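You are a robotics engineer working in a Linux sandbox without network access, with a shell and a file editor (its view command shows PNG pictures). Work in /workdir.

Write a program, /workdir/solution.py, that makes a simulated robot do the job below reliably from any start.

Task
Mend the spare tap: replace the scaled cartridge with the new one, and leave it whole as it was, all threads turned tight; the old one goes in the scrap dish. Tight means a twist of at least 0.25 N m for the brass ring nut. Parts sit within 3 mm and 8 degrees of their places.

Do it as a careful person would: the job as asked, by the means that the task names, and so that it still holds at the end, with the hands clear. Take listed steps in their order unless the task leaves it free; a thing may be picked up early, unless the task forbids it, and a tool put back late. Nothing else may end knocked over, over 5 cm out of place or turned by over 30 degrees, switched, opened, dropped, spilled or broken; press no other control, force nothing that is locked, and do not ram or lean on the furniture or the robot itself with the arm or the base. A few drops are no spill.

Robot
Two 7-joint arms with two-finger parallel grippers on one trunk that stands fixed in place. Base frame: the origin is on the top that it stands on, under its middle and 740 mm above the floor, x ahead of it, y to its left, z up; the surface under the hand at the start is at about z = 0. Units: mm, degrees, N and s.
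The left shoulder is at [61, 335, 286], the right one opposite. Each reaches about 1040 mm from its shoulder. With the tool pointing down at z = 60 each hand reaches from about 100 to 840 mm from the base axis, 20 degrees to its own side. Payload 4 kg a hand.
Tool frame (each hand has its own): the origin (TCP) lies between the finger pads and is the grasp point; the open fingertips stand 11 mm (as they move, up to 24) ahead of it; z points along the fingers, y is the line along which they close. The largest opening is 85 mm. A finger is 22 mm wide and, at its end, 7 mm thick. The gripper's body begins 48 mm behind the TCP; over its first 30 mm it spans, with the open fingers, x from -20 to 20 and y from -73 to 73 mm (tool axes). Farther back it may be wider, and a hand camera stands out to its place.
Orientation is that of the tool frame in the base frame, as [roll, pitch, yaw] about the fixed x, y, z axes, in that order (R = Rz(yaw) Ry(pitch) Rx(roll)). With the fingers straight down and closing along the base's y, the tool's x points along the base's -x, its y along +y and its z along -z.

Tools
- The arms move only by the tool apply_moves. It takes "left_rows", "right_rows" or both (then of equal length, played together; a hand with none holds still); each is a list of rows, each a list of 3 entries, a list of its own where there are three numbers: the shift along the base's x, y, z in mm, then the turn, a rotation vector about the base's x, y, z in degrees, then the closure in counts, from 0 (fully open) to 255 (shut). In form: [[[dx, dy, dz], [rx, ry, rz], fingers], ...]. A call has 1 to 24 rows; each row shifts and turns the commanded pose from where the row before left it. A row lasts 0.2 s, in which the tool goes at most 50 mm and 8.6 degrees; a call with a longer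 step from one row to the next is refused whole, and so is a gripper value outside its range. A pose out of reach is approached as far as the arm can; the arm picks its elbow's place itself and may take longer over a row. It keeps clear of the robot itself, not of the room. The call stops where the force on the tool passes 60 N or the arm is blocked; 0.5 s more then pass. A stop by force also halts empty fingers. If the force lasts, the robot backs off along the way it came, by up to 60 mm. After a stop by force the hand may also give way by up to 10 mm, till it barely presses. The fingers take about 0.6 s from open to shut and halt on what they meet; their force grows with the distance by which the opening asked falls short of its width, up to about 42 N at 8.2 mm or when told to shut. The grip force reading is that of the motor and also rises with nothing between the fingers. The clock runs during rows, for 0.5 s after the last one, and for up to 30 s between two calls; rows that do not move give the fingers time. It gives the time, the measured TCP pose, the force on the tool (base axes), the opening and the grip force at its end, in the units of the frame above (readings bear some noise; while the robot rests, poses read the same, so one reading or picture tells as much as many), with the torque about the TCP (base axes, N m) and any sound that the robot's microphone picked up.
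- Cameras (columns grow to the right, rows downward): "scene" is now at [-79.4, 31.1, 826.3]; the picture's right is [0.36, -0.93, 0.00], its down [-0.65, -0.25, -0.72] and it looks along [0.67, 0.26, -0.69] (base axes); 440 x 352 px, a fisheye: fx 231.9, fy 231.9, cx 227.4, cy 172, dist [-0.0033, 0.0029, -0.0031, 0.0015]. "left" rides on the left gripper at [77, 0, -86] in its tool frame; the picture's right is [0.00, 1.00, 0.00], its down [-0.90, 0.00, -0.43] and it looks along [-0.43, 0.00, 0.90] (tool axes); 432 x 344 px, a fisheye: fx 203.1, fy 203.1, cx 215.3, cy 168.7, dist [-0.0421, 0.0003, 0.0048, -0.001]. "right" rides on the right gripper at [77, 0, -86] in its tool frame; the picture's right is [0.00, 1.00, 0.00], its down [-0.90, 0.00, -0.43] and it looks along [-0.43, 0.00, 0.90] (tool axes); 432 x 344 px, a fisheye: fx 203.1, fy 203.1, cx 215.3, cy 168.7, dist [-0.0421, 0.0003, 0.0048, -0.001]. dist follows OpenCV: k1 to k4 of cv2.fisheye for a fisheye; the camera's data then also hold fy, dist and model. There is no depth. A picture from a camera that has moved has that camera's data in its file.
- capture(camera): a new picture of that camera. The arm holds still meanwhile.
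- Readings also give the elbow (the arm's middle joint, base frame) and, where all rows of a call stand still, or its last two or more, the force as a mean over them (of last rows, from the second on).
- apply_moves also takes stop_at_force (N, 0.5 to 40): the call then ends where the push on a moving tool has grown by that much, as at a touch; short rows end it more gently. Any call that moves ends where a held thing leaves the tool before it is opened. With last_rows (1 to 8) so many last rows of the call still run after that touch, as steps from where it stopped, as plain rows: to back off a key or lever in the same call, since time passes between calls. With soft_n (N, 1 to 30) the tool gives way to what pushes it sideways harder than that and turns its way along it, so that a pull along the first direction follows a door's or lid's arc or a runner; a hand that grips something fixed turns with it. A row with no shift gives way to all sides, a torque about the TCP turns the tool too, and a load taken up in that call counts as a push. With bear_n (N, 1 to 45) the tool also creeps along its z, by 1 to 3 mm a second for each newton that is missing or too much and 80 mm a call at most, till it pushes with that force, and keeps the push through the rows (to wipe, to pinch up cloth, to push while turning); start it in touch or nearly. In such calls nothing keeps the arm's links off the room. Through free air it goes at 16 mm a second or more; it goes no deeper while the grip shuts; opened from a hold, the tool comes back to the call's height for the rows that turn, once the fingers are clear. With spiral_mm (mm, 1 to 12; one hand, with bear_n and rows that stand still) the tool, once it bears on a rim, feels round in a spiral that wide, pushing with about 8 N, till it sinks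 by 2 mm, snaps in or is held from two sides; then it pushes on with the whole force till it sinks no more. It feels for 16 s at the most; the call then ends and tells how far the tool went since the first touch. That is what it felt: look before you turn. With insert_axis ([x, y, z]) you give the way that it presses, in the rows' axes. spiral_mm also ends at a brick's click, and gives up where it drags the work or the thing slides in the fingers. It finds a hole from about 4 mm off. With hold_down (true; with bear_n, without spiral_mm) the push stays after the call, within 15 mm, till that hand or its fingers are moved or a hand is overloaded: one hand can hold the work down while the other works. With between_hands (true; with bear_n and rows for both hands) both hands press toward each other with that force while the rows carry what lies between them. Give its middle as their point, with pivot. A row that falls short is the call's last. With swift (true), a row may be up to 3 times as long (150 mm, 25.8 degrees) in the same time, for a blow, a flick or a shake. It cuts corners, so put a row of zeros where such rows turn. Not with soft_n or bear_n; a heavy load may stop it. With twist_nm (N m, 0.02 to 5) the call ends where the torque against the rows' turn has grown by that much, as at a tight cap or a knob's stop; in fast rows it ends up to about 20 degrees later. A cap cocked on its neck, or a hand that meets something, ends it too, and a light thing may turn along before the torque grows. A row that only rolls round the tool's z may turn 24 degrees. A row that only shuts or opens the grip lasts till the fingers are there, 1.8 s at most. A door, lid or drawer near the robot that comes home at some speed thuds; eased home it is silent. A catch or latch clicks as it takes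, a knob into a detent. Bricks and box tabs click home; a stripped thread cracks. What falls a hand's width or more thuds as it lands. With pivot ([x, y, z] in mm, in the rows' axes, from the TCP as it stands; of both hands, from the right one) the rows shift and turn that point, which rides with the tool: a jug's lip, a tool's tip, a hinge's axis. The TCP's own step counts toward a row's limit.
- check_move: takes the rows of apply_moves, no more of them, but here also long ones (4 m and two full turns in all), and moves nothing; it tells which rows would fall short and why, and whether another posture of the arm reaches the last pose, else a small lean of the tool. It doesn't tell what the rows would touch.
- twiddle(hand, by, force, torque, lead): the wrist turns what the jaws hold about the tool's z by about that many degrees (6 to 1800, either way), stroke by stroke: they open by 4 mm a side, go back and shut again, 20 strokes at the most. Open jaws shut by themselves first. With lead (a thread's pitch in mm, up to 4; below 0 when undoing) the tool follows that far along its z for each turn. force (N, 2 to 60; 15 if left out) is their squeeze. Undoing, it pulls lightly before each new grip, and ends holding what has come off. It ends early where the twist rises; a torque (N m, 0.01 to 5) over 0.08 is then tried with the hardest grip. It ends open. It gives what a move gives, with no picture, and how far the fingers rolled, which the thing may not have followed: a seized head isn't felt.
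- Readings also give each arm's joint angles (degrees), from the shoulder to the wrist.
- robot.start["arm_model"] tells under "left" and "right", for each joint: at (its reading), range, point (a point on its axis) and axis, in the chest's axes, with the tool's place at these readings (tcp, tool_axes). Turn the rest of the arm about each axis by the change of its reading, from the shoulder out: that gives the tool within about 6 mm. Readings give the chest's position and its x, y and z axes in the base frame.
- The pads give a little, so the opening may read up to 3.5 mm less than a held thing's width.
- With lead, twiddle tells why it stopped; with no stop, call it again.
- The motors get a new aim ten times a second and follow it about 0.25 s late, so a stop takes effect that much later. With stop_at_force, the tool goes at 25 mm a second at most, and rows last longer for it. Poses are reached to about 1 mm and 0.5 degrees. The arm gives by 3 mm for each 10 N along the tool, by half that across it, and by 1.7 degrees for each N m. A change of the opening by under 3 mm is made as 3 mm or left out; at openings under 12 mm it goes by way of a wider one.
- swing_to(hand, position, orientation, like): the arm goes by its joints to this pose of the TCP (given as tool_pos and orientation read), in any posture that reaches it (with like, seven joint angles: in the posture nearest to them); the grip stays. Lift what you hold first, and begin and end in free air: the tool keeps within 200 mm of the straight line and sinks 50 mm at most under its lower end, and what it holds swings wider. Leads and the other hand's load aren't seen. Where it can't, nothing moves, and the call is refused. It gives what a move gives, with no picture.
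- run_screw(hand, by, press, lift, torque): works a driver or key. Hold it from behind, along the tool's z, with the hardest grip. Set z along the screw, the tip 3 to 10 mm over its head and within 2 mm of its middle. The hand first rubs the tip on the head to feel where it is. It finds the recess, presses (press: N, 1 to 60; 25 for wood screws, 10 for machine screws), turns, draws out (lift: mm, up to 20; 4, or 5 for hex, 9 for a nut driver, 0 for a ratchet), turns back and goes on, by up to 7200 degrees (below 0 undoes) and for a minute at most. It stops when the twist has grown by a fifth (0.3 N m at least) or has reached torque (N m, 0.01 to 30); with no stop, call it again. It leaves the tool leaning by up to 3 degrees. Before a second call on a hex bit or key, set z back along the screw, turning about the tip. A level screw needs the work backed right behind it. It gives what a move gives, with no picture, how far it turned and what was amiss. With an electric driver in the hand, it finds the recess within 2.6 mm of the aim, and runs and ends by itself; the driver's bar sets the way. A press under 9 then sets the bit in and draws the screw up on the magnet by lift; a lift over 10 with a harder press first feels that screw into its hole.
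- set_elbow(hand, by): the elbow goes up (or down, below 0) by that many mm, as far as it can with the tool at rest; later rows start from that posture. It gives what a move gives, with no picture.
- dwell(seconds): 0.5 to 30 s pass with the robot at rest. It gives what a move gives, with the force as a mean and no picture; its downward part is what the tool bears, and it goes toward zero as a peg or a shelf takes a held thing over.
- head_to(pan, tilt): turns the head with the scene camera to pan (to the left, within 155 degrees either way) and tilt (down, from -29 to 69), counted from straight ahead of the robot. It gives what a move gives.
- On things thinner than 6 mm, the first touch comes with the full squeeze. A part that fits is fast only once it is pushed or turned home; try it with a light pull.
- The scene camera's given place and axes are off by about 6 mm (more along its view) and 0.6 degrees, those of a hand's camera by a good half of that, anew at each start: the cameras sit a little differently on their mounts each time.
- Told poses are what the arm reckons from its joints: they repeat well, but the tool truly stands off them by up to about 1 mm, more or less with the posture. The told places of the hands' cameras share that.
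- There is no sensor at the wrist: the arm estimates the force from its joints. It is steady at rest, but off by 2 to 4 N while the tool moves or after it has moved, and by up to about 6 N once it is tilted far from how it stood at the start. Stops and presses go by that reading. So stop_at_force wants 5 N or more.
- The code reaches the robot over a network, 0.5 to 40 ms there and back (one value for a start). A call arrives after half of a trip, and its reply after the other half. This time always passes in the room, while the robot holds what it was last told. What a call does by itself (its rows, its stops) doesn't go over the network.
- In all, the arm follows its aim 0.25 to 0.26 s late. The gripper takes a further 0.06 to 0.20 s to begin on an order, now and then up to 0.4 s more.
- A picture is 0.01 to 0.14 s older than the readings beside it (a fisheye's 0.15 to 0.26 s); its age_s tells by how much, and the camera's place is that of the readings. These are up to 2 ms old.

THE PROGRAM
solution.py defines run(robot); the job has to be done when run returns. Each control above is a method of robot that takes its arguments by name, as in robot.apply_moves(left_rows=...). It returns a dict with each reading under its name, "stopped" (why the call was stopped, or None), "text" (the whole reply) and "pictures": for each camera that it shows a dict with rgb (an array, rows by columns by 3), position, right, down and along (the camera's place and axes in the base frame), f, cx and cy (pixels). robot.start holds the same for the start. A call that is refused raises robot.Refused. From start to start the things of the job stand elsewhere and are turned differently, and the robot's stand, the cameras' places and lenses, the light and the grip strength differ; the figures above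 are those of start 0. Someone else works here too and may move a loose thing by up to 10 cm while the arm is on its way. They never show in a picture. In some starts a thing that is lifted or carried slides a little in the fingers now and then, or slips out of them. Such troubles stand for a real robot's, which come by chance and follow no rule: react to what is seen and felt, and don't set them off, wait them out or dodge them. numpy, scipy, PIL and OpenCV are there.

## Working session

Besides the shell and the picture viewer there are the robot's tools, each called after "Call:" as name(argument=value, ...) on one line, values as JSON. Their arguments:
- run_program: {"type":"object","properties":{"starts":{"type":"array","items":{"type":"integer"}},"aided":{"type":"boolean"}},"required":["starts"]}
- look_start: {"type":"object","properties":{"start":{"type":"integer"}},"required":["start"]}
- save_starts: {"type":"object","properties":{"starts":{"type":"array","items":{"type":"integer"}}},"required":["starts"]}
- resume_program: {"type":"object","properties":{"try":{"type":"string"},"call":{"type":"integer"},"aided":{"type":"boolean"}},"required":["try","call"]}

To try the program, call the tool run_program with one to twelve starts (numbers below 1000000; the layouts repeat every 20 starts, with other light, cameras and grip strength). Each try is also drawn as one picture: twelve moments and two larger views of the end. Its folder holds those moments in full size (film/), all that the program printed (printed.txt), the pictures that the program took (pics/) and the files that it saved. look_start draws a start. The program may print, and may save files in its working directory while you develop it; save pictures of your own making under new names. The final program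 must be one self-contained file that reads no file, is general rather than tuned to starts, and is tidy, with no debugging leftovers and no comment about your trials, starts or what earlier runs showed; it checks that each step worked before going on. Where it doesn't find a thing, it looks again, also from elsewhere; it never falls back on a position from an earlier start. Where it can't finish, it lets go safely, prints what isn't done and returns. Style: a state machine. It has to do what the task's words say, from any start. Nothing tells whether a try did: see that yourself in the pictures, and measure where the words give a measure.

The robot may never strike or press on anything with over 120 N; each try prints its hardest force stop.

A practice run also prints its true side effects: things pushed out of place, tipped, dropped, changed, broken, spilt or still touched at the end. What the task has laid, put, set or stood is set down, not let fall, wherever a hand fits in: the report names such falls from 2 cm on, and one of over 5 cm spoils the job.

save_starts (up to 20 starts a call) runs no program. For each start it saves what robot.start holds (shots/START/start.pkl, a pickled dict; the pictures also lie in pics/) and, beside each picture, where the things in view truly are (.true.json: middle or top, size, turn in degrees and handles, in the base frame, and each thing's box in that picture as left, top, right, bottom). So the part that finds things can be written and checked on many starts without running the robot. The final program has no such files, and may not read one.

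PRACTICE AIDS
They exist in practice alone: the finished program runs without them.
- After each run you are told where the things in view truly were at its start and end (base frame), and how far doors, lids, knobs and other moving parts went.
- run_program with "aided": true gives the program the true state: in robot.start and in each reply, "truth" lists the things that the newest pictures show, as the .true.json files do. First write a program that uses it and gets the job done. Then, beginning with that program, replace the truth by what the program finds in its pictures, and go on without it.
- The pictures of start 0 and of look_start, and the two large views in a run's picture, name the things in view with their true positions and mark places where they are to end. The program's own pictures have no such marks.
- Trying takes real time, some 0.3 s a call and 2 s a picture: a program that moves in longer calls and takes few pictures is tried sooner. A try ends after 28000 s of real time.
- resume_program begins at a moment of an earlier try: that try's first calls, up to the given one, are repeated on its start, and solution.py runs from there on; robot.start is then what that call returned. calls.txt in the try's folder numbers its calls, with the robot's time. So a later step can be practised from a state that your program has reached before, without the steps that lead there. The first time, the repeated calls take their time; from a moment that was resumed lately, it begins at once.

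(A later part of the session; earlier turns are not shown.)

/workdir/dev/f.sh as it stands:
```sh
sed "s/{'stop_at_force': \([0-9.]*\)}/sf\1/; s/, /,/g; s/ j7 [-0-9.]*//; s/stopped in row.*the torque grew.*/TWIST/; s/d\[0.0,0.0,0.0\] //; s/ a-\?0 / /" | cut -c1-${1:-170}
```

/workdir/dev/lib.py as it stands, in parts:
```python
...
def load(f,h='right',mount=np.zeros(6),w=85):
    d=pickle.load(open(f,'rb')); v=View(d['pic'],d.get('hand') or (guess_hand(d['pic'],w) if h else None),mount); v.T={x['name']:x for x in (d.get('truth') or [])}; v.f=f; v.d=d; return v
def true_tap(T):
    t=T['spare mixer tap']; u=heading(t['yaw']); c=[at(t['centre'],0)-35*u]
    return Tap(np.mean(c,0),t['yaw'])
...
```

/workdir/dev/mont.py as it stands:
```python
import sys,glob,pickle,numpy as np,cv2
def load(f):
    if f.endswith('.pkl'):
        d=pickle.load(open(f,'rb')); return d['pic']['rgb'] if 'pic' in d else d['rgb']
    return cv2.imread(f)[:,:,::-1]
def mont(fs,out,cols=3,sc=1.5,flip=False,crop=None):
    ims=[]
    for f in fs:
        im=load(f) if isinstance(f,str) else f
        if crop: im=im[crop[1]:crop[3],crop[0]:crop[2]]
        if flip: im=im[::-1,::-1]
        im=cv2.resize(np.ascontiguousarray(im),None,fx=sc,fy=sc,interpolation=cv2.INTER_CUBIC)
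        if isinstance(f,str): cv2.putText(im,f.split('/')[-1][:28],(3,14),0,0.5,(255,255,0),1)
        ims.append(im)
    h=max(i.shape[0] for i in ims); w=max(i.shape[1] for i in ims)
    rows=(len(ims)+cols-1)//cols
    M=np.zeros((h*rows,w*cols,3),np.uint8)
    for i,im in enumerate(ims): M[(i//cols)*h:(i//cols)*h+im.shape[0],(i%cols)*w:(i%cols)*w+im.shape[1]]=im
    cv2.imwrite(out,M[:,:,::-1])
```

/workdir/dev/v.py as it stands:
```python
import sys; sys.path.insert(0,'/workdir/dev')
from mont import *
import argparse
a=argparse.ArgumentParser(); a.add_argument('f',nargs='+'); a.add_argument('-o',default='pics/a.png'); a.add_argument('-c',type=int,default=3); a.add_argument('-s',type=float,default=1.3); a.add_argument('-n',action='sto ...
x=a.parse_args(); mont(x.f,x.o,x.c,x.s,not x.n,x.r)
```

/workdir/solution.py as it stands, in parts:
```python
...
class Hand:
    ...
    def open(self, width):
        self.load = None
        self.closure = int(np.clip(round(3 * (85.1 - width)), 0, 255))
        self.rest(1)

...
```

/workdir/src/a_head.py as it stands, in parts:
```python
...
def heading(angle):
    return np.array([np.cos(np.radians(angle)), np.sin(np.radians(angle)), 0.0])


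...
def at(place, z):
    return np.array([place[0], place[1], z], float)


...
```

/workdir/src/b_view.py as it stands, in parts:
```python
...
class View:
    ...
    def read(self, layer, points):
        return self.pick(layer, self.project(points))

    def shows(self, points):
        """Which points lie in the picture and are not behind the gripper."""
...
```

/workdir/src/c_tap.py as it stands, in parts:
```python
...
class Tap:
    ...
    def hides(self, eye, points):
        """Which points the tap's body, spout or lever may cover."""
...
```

View /workdir/pics/a.png

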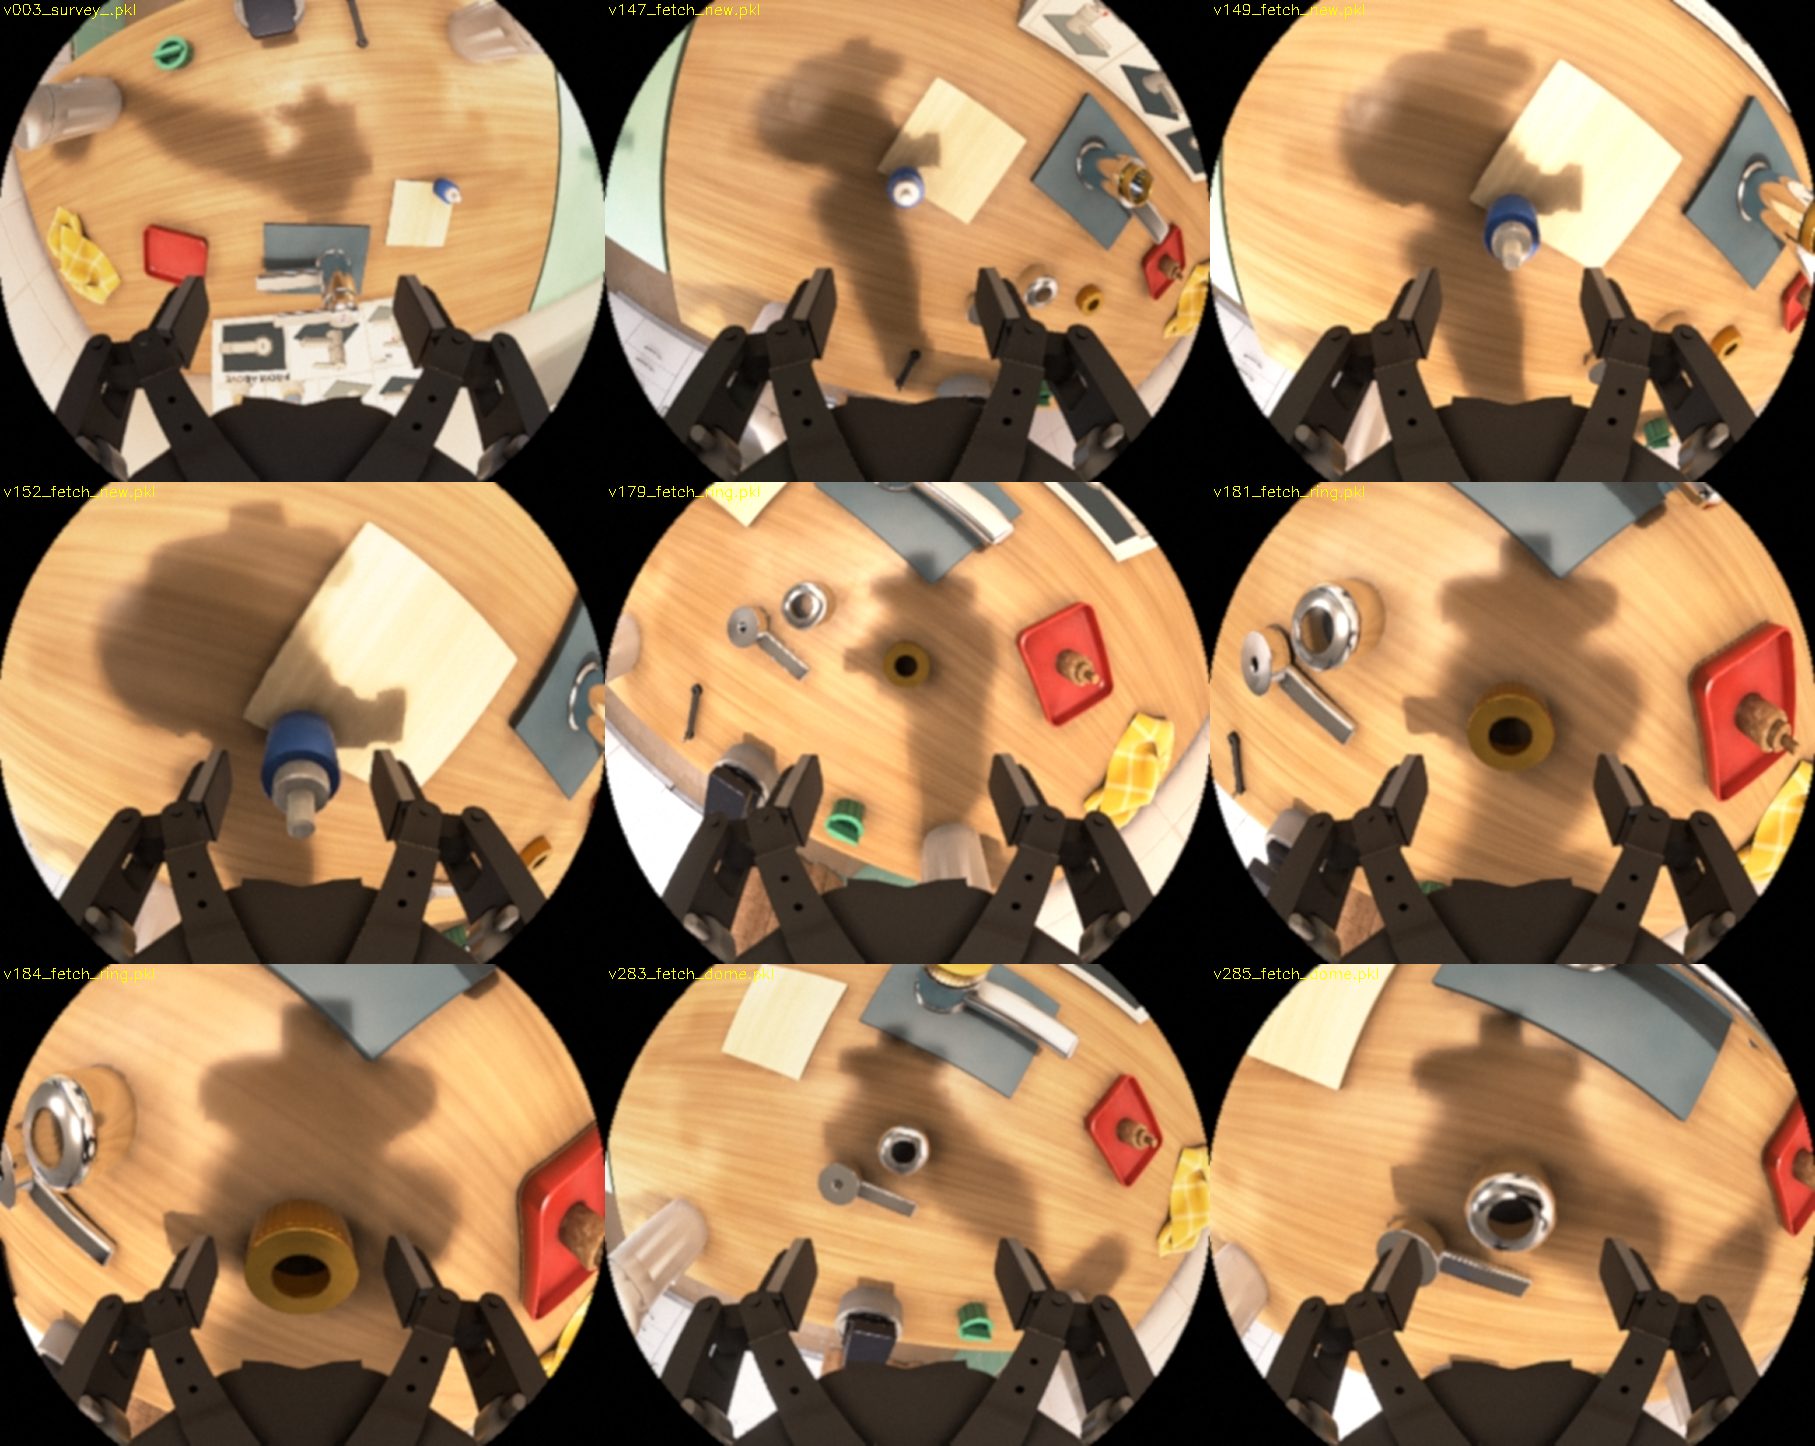

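```bash
cd /workdir && rm -f pics/a.png && ls runs/020_start2/v*handle* runs/020_start2/v*scrap* && python3 dev/v.py $(ls runs/020_start2/v*fetch_handle* | head -4) $(ls runs/020_start2/v*offer_handle*|head -1) $(ls runs/020_start2/v*press_handle*) $(ls runs/020_start2/v*scrap*|tail -1) $(ls runs/020_start3/v*fetch_handle* | sed -n '3p;5p') -s 1.4 -n
```

```text
runs/020_start2/v016_take_off_handle.pkl
runs/020_start2/v018_take_off_handle.pkl
runs/020_start2/v020_take_off_handle.pkl
runs/020_start2/v025_take_off_handle.pkl
runs/020_start2/v027_take_off_handle.pkl
runs/020_start2/v029_park_handle.pkl
runs/020_start2/v137_scrap_scaled.pkl
runs/020_start2/v139_scrap_scaled.pkl
runs/020_start2/v141_scrap_scaled.pkl
runs/020_start2/v352_fetch_handle.pkl
runs/020_start2/v354_fetch_handle.pkl
runs/020_start2/v357_fetch_handle.pkl
runs/020_start2/v360_fetch_handle.pkl
runs/020_start2/v362_fetch_handle.pkl
runs/020_start2/v364_offer_handle.pkl
runs/020_start2/v366_offer_handle.pkl
runs/020_start2/v373_press_handle.pkl
```

View /workdir/pics/a.png

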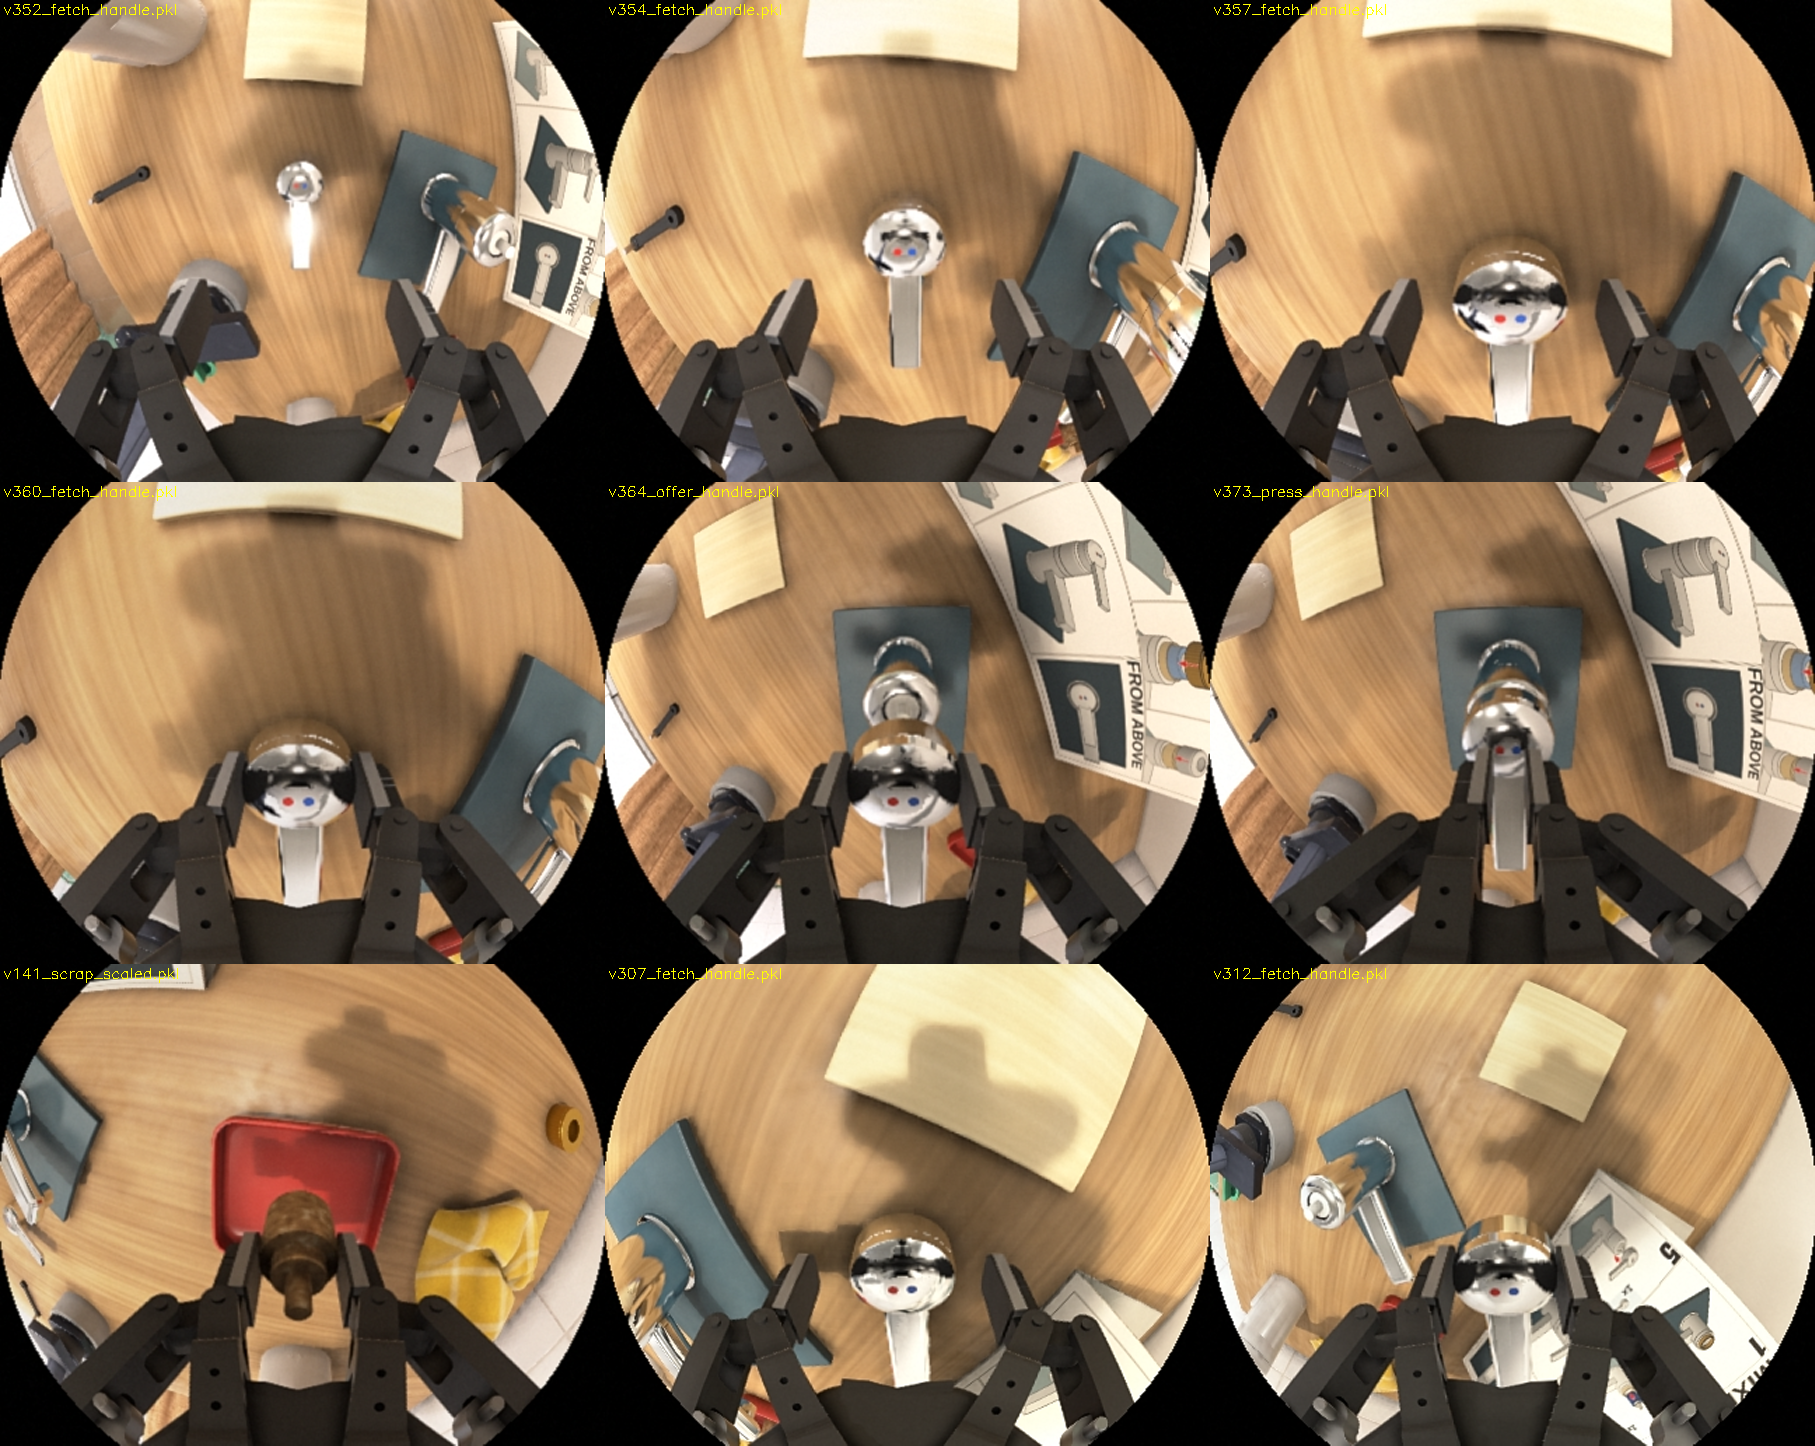

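```bash
cd /workdir && grep -l check_move dev/*.py runs/*/solution.py | head -3; grep -h -i -B1 -A3 "fall short\|would" runs/0{0,1}*/printed.txt | cut -c1-330 | head -24; echo; for p in handle dome ring scaled new; do echo $p $(cat runs/020*/log.txt | grep -E "(take_off|fetch):$p .* g255" | grep -o " w [0-9.]*" | awk '{print $2}' | sort -n | sed -n '1p;3p;$p'); done; grep "screw:" runs/020_start2/log.txt | tail -24 | bash dev/f.sh 130; python3 - <<'E'
import json,glob
t=json.load(open(glob.glob('shots/11/pics/*scene*.true.json')[0])); t=t['things'] if isinstance(t,dict) else t
for x in t:
    if 'goal' in x['name'] or 'cartridge' in x['name'] or 'end' in x['name']: print({k:v for k,v in x.items() if k!='box'})
E
```

```text
dev/e6.py
runs/007_start0/solution.py
[28.6, 28.4, -47.5, 98.6, 23.0, 63.3, 96.4] ["right joints allow a turn about the tool's z of: [340.0, -120.0]"]
{'stopped': None, 'text': 'right hand would fall short: row 2 (row 2: joint 4 at its end (1 is at the shoulder); short by 96.0 mm and 0.0 degrees; no clear posture reaches the last pose from here; it does with the tool turned by [-15.0, 0.0, 0.0] degrees about the base axes)', 'right hand would fall short': 'row 2 (row 2: joint 
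{'stopped': None, 'text': 'every row is in reach', 'every row is in reach': ''}
{'stopped': None, 'text': 'right hand would fall short: row 1, 2 (row 1: joint 6, 7 at its end (1 is at the shoulder); short by 2.0 mm and 44.0 degrees; another posture of the arm reaches the last pose)', 'right hand would fall short': 'row 1, 2 (row 1: joint 6, 7 at its end (1 is at the shoulder); short by 2.0 mm and 44.0 degre
0 85.1 0.1 98.5
30 75.2 0.0 99.4
60 65.2 0.1 100.7

handle 21.6 21.6 48.1
dome 51.3 51.5 52.1
ring 21.2 46.4 47.3
scaled 34.7 34.7 34.9
new 34.0 34.0 34.8
283 428 screw:ring a64 g75  p [306.6,57.1,119.6] F [-0.9,2.0,-0.6] Tz -0.08 w 60.5  
284 430 screw:ring d[0.3,0.4,1.4] g75  p [307.3,57.6,120.7] F [-1.1,1.3,-0.8] Tz -0.07 w 60.5  
285 431 screw:ring g255  p [307.3,57.7,120.8] F [-0.4,1.9,0.3] Tz -0.02 w 47.1  
286 432 screw:ring a-6 g255  p [307.2,57.7,120.8] F [-1.4,0.0,-1.0] Tz 0.15 w 47.1  
287 433 screw:ring a-6 g255  p [307.3,57.5,120.8] F [-0.2,0.7,-0.3] Tz 0.13 w 46.5  
288 434 screw:ring a-6 g255  p [308.1,56.5,120.9] F [2.4,-1.3,1.7] Tz 0.56 w 46.7  
289 435 screw:ring a-6 g255  p [306.7,58.2,120.9] F [0.8,2.0,-0.5] Tz 0.25 w 47.1  
290 436 screw:ring d[0.0,0.0,-1.5] g255  p [306.7,58.2,120.8] F [1.5,3.5,2.1] Tz 0.37 w 47.1  
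291 443 screw:ring a-156 g255 {'twist_nm': 0.45} p [306.8,58.0,119.1] F [0.1,-0.6,-0.2] Tz 0.41 w 46.7  
292 444 screw:ring g75  p [306.8,58.0,119.1] F [0.6,0.9,-0.9] Tz -0.13 w 60.5  
293 447 screw:ring a180 g75  p [306.8,57.4,119.4] F [-0.4,2.0,1.3] Tz -0.04 w 60.5  
294 448 screw:ring d[0.1,0.1,1.6] g75  p [306.6,57.1,120.6] F [-0.1,2.0,0.8] Tz -0.08 w 60.5  
295 450 screw:ring g255  p [306.8,57.5,120.8] F [-0.4,1.5,0.4] Tz -0.05 w 46.7  
296 451 screw:ring d[0.0,0.0,-1.5] g255  p [306.9,57.5,120.8] F [-0.3,2.0,2.5] Tz -0.29 w 46.7  
297 453 screw:ring a-180 g255 {'twist_nm': 0.45} p [307.1,57.6,119.7] F [-1.3,3.2,-0.2] Tz -0.21 w 46.7 STOP ['TWIST
298 454 screw:ring g75  p [307.1,57.6,119.6] F [-0.7,3.5,-0.3] Tz -0.05 w 60.5  
299 455 screw:ring a42 g75  p [307.0,57.5,119.5] F [1.2,2.2,0.7] Tz -0.04 w 60.5  
300 456 screw:ring d[-0.1,-0.0,1.5] g75  p [306.7,57.5,121.2] F [0.8,2.8,0.5] Tz -0.14 w 60.5  
301 458 screw:ring g255  p [306.9,57.7,121.2] F [0.6,1.8,1.2] Tz 0.13 w 46.7  
302 459 screw:ring a-6 g255  p [306.8,57.8,121.2] F [0.5,2.6,0.5] Tz 0.3 w 47.1  
303 460 screw:ring a-6 g255  p [307.2,57.5,121.2] F [-0.4,2.2,0.5] Tz -0.01 w 46.7  
304 461 screw:ring a-6 g255  p [307.0,57.5,121.3] F [1.1,1.9,-0.7] Tz 0.57 w 46.5  
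305 462 screw:ring a-6 g255  p [306.7,58.0,121.2] F [0.3,3.5,0.5] Tz 0.49 w 47.1  
306 463 screw:ring g72  p [306.9,57.8,120.9] F [-0.3,2.5,0.0] Tz -0.05 w 61.6  
{'name': 'new cartridge', 'centre': [481.0, 168.0, 17.0], 'size': [35.0, 35.0, 66.0], 'yaw': 62.0, 'tilt': 90, 'foot_top_z': [-3.0, 38.0]}
{'name': 'cartridge board', 'centre': [401.0, 263.0, 4.0], 'size': [120.0, 120.0, 8.0], 'yaw': -114.0, 'tilt': 0, 'foot_top_z': [0.0, 8.0]}
```

```bash
cd /workdir && for d in runs/020_start* runs/017_start1; do echo $d $(grep "screw:" $d/log.txt | grep -E " a-[0-9]+ g255" | sed -E 's/.* a(-[0-9]+) g255.*Tz ([-0-9.]+) .*j7 [-0-9.]+ (STOP)?.*/\1:\2\3/; s/STOP/S/; s/^-6://'); done; grep -h "row .*torque grew" runs/020_start2/log.txt | cut -c130-330 | head -3; cat runs/020_start2/printed.txt; ls runs/020_start2 | grep -v pkl
```

```text
runs/020_start0
runs/020_start13 -180:0.06 -180:0.21 -180:0.12 -180:0.16 -180:0.14 -180:0.11 -180:-0.22S 0.76 0.59 0.39 1.07
runs/020_start16 -180:-0.07 -180:-0.03 -180:-0.08 -180:-0.07 -180:-0.21 -180:0.13 -180:0.06S 0.4 0.09 0.75 0.72
runs/020_start18
runs/020_start2 -180:-0.05 -180:0.11 -180:0.1 -180:0.02 -180:0.04 -180:-0.04 -180:-0.59S 0.35 0.31 0.51 0.38 -156:0.04S 0.21 0.46 0.63 -0.1 -156:0.15 -180:-0.14S 0.19 -0.04 0.5 0.28 -156:-0.11S 0.15 0.13 0.56 0.25 -156:0.41 -180:-0.21S 0.3 -0.01 0.57 0.49
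runs/020_start27 -180:0.07 -180:0.06 -180:0.1 -180:0.47 -180:0.04 -180:0.25 -180:-0.22S 0.56 0.3 0.61 0.71
runs/020_start3 -180:0.16 -180:0.04 -180:0.13 -181:0.12 -180:0.11 -180:0.16 -180:-0.38S 0.51 0.24 0.97 0.9
runs/020_start34 -180:-0.02 -180:-0.11 -180:-0.04 -180:-0.05 -180:-0.06 -180:0.04 -180:-0.45S 0.41 0.22 0.53 0.57
runs/020_start4
runs/020_start5 -180:0.05 -180:0.09 -180:0.08 -180:0.02 -180:0.02 -180:0.14 -180:-0.22S 0.53 0.4 0.15 0.61 -157:-0.28S 0.66 0.51 0.18 0.66 -157:0.08S 0.6 0.47 0.31 0.65
runs/020_start6
runs/020_start8 -180:0.12 -180:-0.05 -180:-0.11 -180:-0.01 -180:-0.01 -180:0.07 -180:-0.51S 1.0 0.95 0.5 0.31 -156:-0.2S 0.4 0.78 0.49 0.35 -156:-0.41S 0.49 0.86 0.81 0.44
runs/017_start1 -180:0.1 -180:0.11 -180:0.09 -180:0.12 -180:0.09 -180:0.27 -180:-0.37S -40:-0.13S
.7 STOP ['stopped in row 3 (right hand): the torque grew by the amount asked; the commanded pose is now the measured one']
 STOP ['stopped in row 2 (right hand): the torque grew by the amount asked; the commanded pose is now the measured one']
.4 STOP ['stopped in row 3 (right hand): the torque grew by the amount asked; the commanded pose is now the measured one']
The tap is mended.
real 1172 calls 381
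calls.txt
film
film.png
log.txt
pics
printed.txt
solution.py
```

```bash
cd /workdir && grep -l twiddle dev/e*.py; grep -h twiddle dev/e*.py | cut -c1-200; grep -h -i "rolled\|twiddle" runs/0{0,1}*/printed.txt | cut -c1-420 | head -12; grep -h "g255" runs/020_start2/log.txt | head -0; for d in runs/020_start{2,3,8,13,34}; do grep -o "grip_force[^,]*" $d/calls.txt | head -1; done; sed -n '22,24p' runs/020_start2/calls.txt | cut -c1-300
```

```text
dev/e5.py
        b.last=robot.twiddle(hand=h,by=-180,lead=-2,force=30); b.show(h,'tw'); print(extra(b)); 
['fingers rolled: -180.0', 'strokes: 3']
dict_keys(['stopped', 'text', 'clock', 'left_tool_pos', 'left_orientation', 'left_contact_force', 'left_mean force', 'left_ft_torque', 'left_grip_width', 'left_grip_force', 'left_joint angles', 'left_elbow', 'right_tool_pos', 'right_orientation', 'right_contact_force', 'right_mean force', 'right_ft_torque', 'right_grip_width', 'right_grip_force', 'right_joint angles', 'right_elbow', 'chest position', 'chest axes', 'h
['fingers rolled: -180.0', 'strokes: 3']
['fingers rolled: -180.0', 'strokes: 3']
['fingers rolled: -180.0', 'strokes: 3']
['fingers rolled: -180.0', 'strokes: 3']
['fingers rolled: -180.0', 'strokes: 3']
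['fingers rolled: -180.0', 'strokes: 3']
['fingers rolled: -180.0', 'strokes: 3']
['fingers rolled: -180.0', 'strokes: 7']
['fingers rolled: -180.0', 'strokes: 6']
['fingers rolled: -180.0', 'strokes: 6']
22 28.8 s apply_moves
23 30.5 s apply_moves
24 31.2 s apply_moves
```

```bash
cd /workdir && python3 - <<'E'
import pickle,glob
for r in sorted(glob.glob('runs/020_start*'))+['runs/017_start1']:
    o=[]
    for pat in ['take_off_ring','offer_ring','press_ring']:
        fs=sorted(glob.glob(r+'/v*'+pat+'.pkl'))
        if not fs: continue
        d=pickle.load(open(fs[0 if pat[0]=='t' else -1],'rb')); t=[x for x in d['truth'] if 'nut' in x['name']]
        o.append((pat[:4],t and (t[0]['yaw'],t[0]['foot_top_z'][0])))
    print(r,o)
E
grep "screw:" runs/020_start2/log.txt | grep -E "TWIST|torque grew| a-180" | sed -E 's/ p \[.*Tz/ Tz/; s/: the torque.*//' | cut -c1-150
```

```text
runs/020_start0 [('take', (-122.0, 96.0))]
runs/020_start13 [('take', (-133.0, 96.0)), ('offe', (-135.0, 157.0)), ('pres', (-157.0, 96.0))]
runs/020_start16 [('take', (-152.0, 96.0)), ('offe', (-103.0, 159.0)), ('pres', (-130.0, 96.0))]
runs/020_start18 [('take', (-90.0, 96.0))]
runs/020_start2 [('take', (-116.0, 96.0)), ('offe', (8.0, 157.0)), ('pres', (-14.0, 96.0))]
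runs/020_start27 [('take', (-132.0, 96.0)), ('offe', (-57.0, 158.0)), ('pres', (-75.0, 96.0))]
runs/020_start3 [('take', (-42.0, 96.0)), ('offe', (109.0, 158.0)), ('pres', (86.0, 96.0))]
runs/020_start34 [('take', (-40.0, 96.0)), ('offe', (-57.0, 158.0)), ('pres', (-79.0, 96.0))]
runs/020_start4 [('take', (-119.0, 96.0))]
runs/020_start5 [('take', (-102.0, 96.0)), ('offe', (123.0, 158.0)), ('pres', (101.0, 96.0))]
runs/020_start6 []
runs/020_start8 [('take', (-117.0, 96.0)), ('offe', (-98.0, 158.0)), ('pres', (-125.0, 96.0))]
runs/017_start1 [('take', (-59.0, 96.0)), ('offe', (-81.0, 158.0)), ('pres', (-100.0, 96.0))]
209 302 screw:ring d[0.0, 0.0, 0.0] a-180 g255 {'twist_nm': 0.45} Tz -0.05 w 46.7 j7 -105.8  
215 315 screw:ring d[0.0, 0.0, 0.0] a-180 g255 {'twist_nm': 0.45} Tz 0.11 w 46.7 j7 -107.2  
221 328 screw:ring d[0.0, 0.0, 0.0] a-180 g255 {'twist_nm': 0.45} Tz 0.1 w 46.7 j7 -108.6  
227 341 screw:ring d[0.0, 0.0, 0.0] a-180 g255 {'twist_nm': 0.45} Tz 0.02 w 46.7 j7 -109.8  
233 353 screw:ring d[0.0, 0.0, 0.0] a-180 g255 {'twist_nm': 0.45} Tz 0.04 w 46.7 j7 -111.7  
239 366 screw:ring d[0.0, 0.0, 0.0] a-180 g255 {'twist_nm': 0.45} Tz -0.04 w 46.5 j7 -120.4  
245 376 screw:ring d[0.0, 0.0, 0.0] a-180 g255 {'twist_nm': 0.45} Tz -0.59 w 46.5 j7 25.7 STOP ['stopped in row 3 (right hand)
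255 387 screw:ring d[0.0, 0.0, 0.0] a-156 g255 {'twist_nm': 0.45} Tz 0.04 w 46.5 j7 3.9 STOP ['stopped in row 2 (right hand)
271 414 screw:ring d[0.0, 0.0, 0.0] a-180 g255 {'twist_nm': 0.45} Tz -0.14 w 46.5 j7 21.4 STOP ['stopped in row 3 (right hand)
281 426 screw:ring d[0.0, 0.0, 0.0] a-156 g255 {'twist_nm': 0.45} Tz -0.11 w 46.7 j7 -26.9 STOP ['stopped in row 7 (right hand)
297 453 screw:ring d[0.0, 0.0, 0.0] a-180 g255 {'twist_nm': 0.45} Tz -0.21 w 46.7 j7 -7.1 STOP ['stopped in row 7 (right hand)
```

```bash
cd /workdir && cat > dev/t8.py <<'E'
from lib import *
def disc(c,r0,r1,z):
    return np.array([at(c,z)+r*heading(a) for r in np.linspace(r0,r1,4) for a in range(0,360,15)])
for r in sorted(glob.glob('runs/020_start*'))+['runs/017_start1']:
    S={}
    for f in sorted(glob.glob(r+'/v*.pkl')):
        d=pickle.load(open(f,'rb'))
        if d['load'] or not np.any(d['mount']): continue
        v=load(f,mount=d['mount']); T=v.T
        def add(k,P):
            ok=v.shows(P)
            if ok.mean()>0.9 and np.linalg.norm(P.mean(0)-v.place)<330: S.setdefault(k,[]).append(np.stack([v.read(l,P[ok]) for l in (v.ruddy,v.sallow,v.light)],1))
        if 'spare mixer tap' in T:
            tp=true_tap(T); P=np.array([at(tp.place,8)+u*heading(tp.yaw)+w*heading(tp.yaw+90) for u in np.linspace(-45,100,8) for w in (-55,-45,45,55)]); P=P[~tp.hides(v.place,P)]
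            if len(P)>5: add('plate',P)
        for k,n,r0,r1,dz in (('dome','chrome dome cover',16,22,-3),('nut','brass ring nut',15,21,0),('old','scaled cartridge',13,15,-26),('new','new cartridge',13.5,15.5,-26)):
            t=T.get(n)
            if t and t['tilt']<5 and (t['foot_top_z'][0]<10 or (k=='old' and 'scaled' in f)):
                add(k,disc(t['centre'],r0,r1,t['foot_top_z'][1]+dz))
                if k in('dome','nut'): add('wood',disc(t['centre'],60,80,0))
        t=T.get('mixer handle')
        if t and t['tilt']<5 and t['foot_top_z'][0]<10: add('hub',disc(np.array(t['centre'])-34.5*heading(t['yaw']),8,18,22))
    print(r[5:])
    for k in 'wood plate hub dome nut old new'.split():
        if k in S:
            A=np.concatenate(S[k]); q=np.percentile(A,[10,50,90],axis=0)
            print('  %-5s'%k,'%5.2f %5.2f %5.2f |'%tuple(q[:,0]),'%5.2f %5.2f %5.2f |'%tuple(q[:,1]),'%3d %3d %3d'%tuple(q[:,2]),end='' if k in('wood','hub','nut') else '\n')
E
python3 dev/t8.py
```

```text
020_start0
  wood   0.22  0.26  0.27 |  0.32  0.39  0.42 |  70 102 137  plate -0.13 -0.11 -0.09 |  0.02  0.03  0.05 |  54  63  84
  hub    0.04  0.06  0.10 |  0.08  0.12  0.16 | 139 174 204  nut    0.03  0.20  0.31 |  0.44  0.84  0.96 | 114 160 192  old    0.13  0.27  0.33 |  0.21  0.42  0.50 |  63  75 109
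  new   -0.35 -0.01  0.19 | -0.39 -0.09  0.25 |  51  85 139
020_start13
  wood   0.24  0.27  0.28 |  0.30  0.34  0.38 |  90 135 163  plate -0.09 -0.06 -0.03 |  0.01  0.02  0.03 |  64  87 125
  hub    0.01  0.04  0.07 |  0.02  0.06  0.09 | 156 218 249  dome   0.04  0.06  0.13 |  0.06  0.09  0.18 |  90 192 226
  nut    0.00  0.20  0.30 |  0.02  0.39  0.90 |  96 175 252  old    0.25  0.31  0.34 |  0.32  0.42  0.47 |  50  66  90
  new   -0.30 -0.02  0.13 | -0.38 -0.13  0.16 |  56  81 179
020_start16
  wood   0.20  0.28  0.31 |  0.28  0.37  0.42 |  96 142 188  plate -0.13 -0.11 -0.09 | -0.01  0.02  0.04 |  81  91 122
  hub    0.05  0.07  0.10 |  0.02  0.05  0.10 | 126 177 210  dome   0.05  0.08  0.22 |  0.05  0.09  0.27 | 115 152 210
  nut    0.00  0.18  0.31 |  0.03  0.70  0.88 | 119 178 252  old    0.24  0.36  0.43 |  0.26  0.43  0.52 |  44 108 147
  new   -0.36 -0.02  0.12 | -0.43 -0.15  0.15 |  60 120 199
020_start18
  wood   0.23  0.28  0.30 |  0.31  0.37  0.41 | 102 120 146  plate -0.24 -0.21 -0.18 | -0.15 -0.13 -0.11 |  88 106 137
  nut    0.29  0.30  0.31 |  0.68  0.83  0.88 |  95 107 129  old    0.08  0.17  0.21 |  0.12  0.23  0.28 |  83 124 161
  new   -0.37 -0.11  0.06 | -0.49 -0.22  0.05 | 102 151 217
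020_start2
  wood   0.24  0.26  0.28 |  0.31  0.35  0.38 |  80 126 173  plate -0.11 -0.08 -0.04 | -0.01  0.01  0.02 |  59  77 107
  hub    0.03  0.05  0.09 |  0.01  0.04  0.08 | 132 176 233  dome   0.03  0.06  0.12 |  0.03  0.07  0.13 | 113 179 234
  nut    0.00  0.08  0.30 |  0.00  0.45  0.88 | 107 206 254  old    0.14  0.29  0.33 |  0.17  0.40  0.46 |  52  71 103
  new   -0.29 -0.01  0.11 | -0.40 -0.11  0.17 |  55  82 168
020_start27
  wood   0.29  0.32  0.34 |  0.33  0.38  0.41 |  71 124 157  plate -0.08 -0.06 -0.04 | -0.02  0.00  0.02 |  55  68  94
  hub    0.06  0.09  0.18 |  0.04  0.08  0.14 | 109 138 187  dome   0.07  0.11  0.16 |  0.05  0.09  0.15 | 101 157 200
  nut    0.07  0.34  0.35 |  0.35  0.81  0.88 | 111 145 208  old    0.27  0.35  0.41 |  0.27  0.39  0.46 |  57  77 112
  new   -0.21  0.04  0.16 | -0.37 -0.14  0.15 |  48  74 138
020_start3
  wood   0.12  0.22  0.24 |  0.27  0.34  0.37 | 100 156 194  plate -0.14 -0.12 -0.10 | -0.02 -0.01  0.00 |  84  97 151
  hub    0.00  0.02  0.05 |  0.01  0.06  0.10 | 153 228 251  dome   0.01  0.04  0.13 |  0.04  0.08  0.20 |  83 185 227
  nut    0.01  0.22  0.27 |  0.48  0.77  0.87 |  80 166 212  old    0.19  0.26  0.30 |  0.28  0.38  0.43 |  71 103 132
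  new   -0.22 -0.05  0.05 | -0.32 -0.10  0.11 |  82 167 241
020_start34
  wood   0.18  0.22  0.24 |  0.28  0.34  0.37 | 108 159 179  plate -0.14 -0.12 -0.09 | -0.03 -0.03 -0.01 |  60  78 140
  hub    0.00  0.01  0.05 | -0.01  0.02  0.04 | 111 157 216  dome   0.01  0.02  0.11 | -0.00  0.02  0.13 | 135 179 225
  nut    0.00  0.20  0.26 |  0.03  0.67  0.83 |  92 170 235  old    0.14  0.25  0.28 |  0.20  0.35  0.40 |  63  76 106
  new   -0.27 -0.06  0.05 | -0.39 -0.16  0.13 |  70 137 214
020_start4
  plate -0.04 -0.02 -0.00 |  0.01  0.03  0.05 |  48  62 124
  hub    0.04  0.10  0.17 |  0.05  0.10  0.17 | 156 211 239020_start5
  wood   0.14  0.30  0.34 |  0.27  0.38  0.42 |  97 139 206  plate -0.07 -0.04  0.03 |  0.02  0.03  0.06 |  57  69 136
  dome   0.07  0.12  0.20 |  0.06  0.10  0.18 |  78 128 199
  nut    0.35  0.36  0.37 |  0.84  0.92  0.95 |  67  76  87  old    0.21  0.35  0.49 |  0.23  0.41  0.49 |  53  78 145
  new   -0.18  0.05  0.24 | -0.35 -0.07  0.21 |  58 121 191
020_start6
  plate -0.14 -0.11 -0.08 | -0.03 -0.02 -0.00 |  69  97 118
020_start8
  wood   0.09  0.18  0.19 |  0.26  0.31  0.34 |  73 111 191  plate -0.19 -0.17 -0.15 | -0.08 -0.06 -0.04 |  49  62  86
  hub   -0.02 -0.00  0.03 |  0.01  0.03  0.06 | 110 154 207  dome  -0.03 -0.00  0.03 |  0.00  0.04  0.09 |  94 143 213
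  nut    0.17  0.21  0.23 |  0.52  0.76  0.82 |  78 107 143  old    0.06  0.20  0.25 |  0.12  0.33  0.39 |  45  62  86
  new   -0.25 -0.04  0.09 | -0.37 -0.10  0.17 |  56 109 192
017_start1
  wood   0.21  0.28  0.30 |  0.32  0.38  0.42 |  98 161 190  plate -0.11 -0.09 -0.04 | -0.01  0.00  0.02 |  80  94 148
  hub    0.01  0.04  0.10 | -0.00  0.04  0.08 | 135 172 234  dome   0.01  0.06  0.17 |  0.02  0.07  0.21 | 144 199 243
  nut    0.00  0.29  0.32 |  0.06  0.78  0.90 | 100 155 247  old    0.24  0.32  0.37 |  0.28  0.39  0.44 |  74  92 131
  new   -0.21  0.02  0.23 | -0.34 -0.01  0.25 |  83 139 224
```

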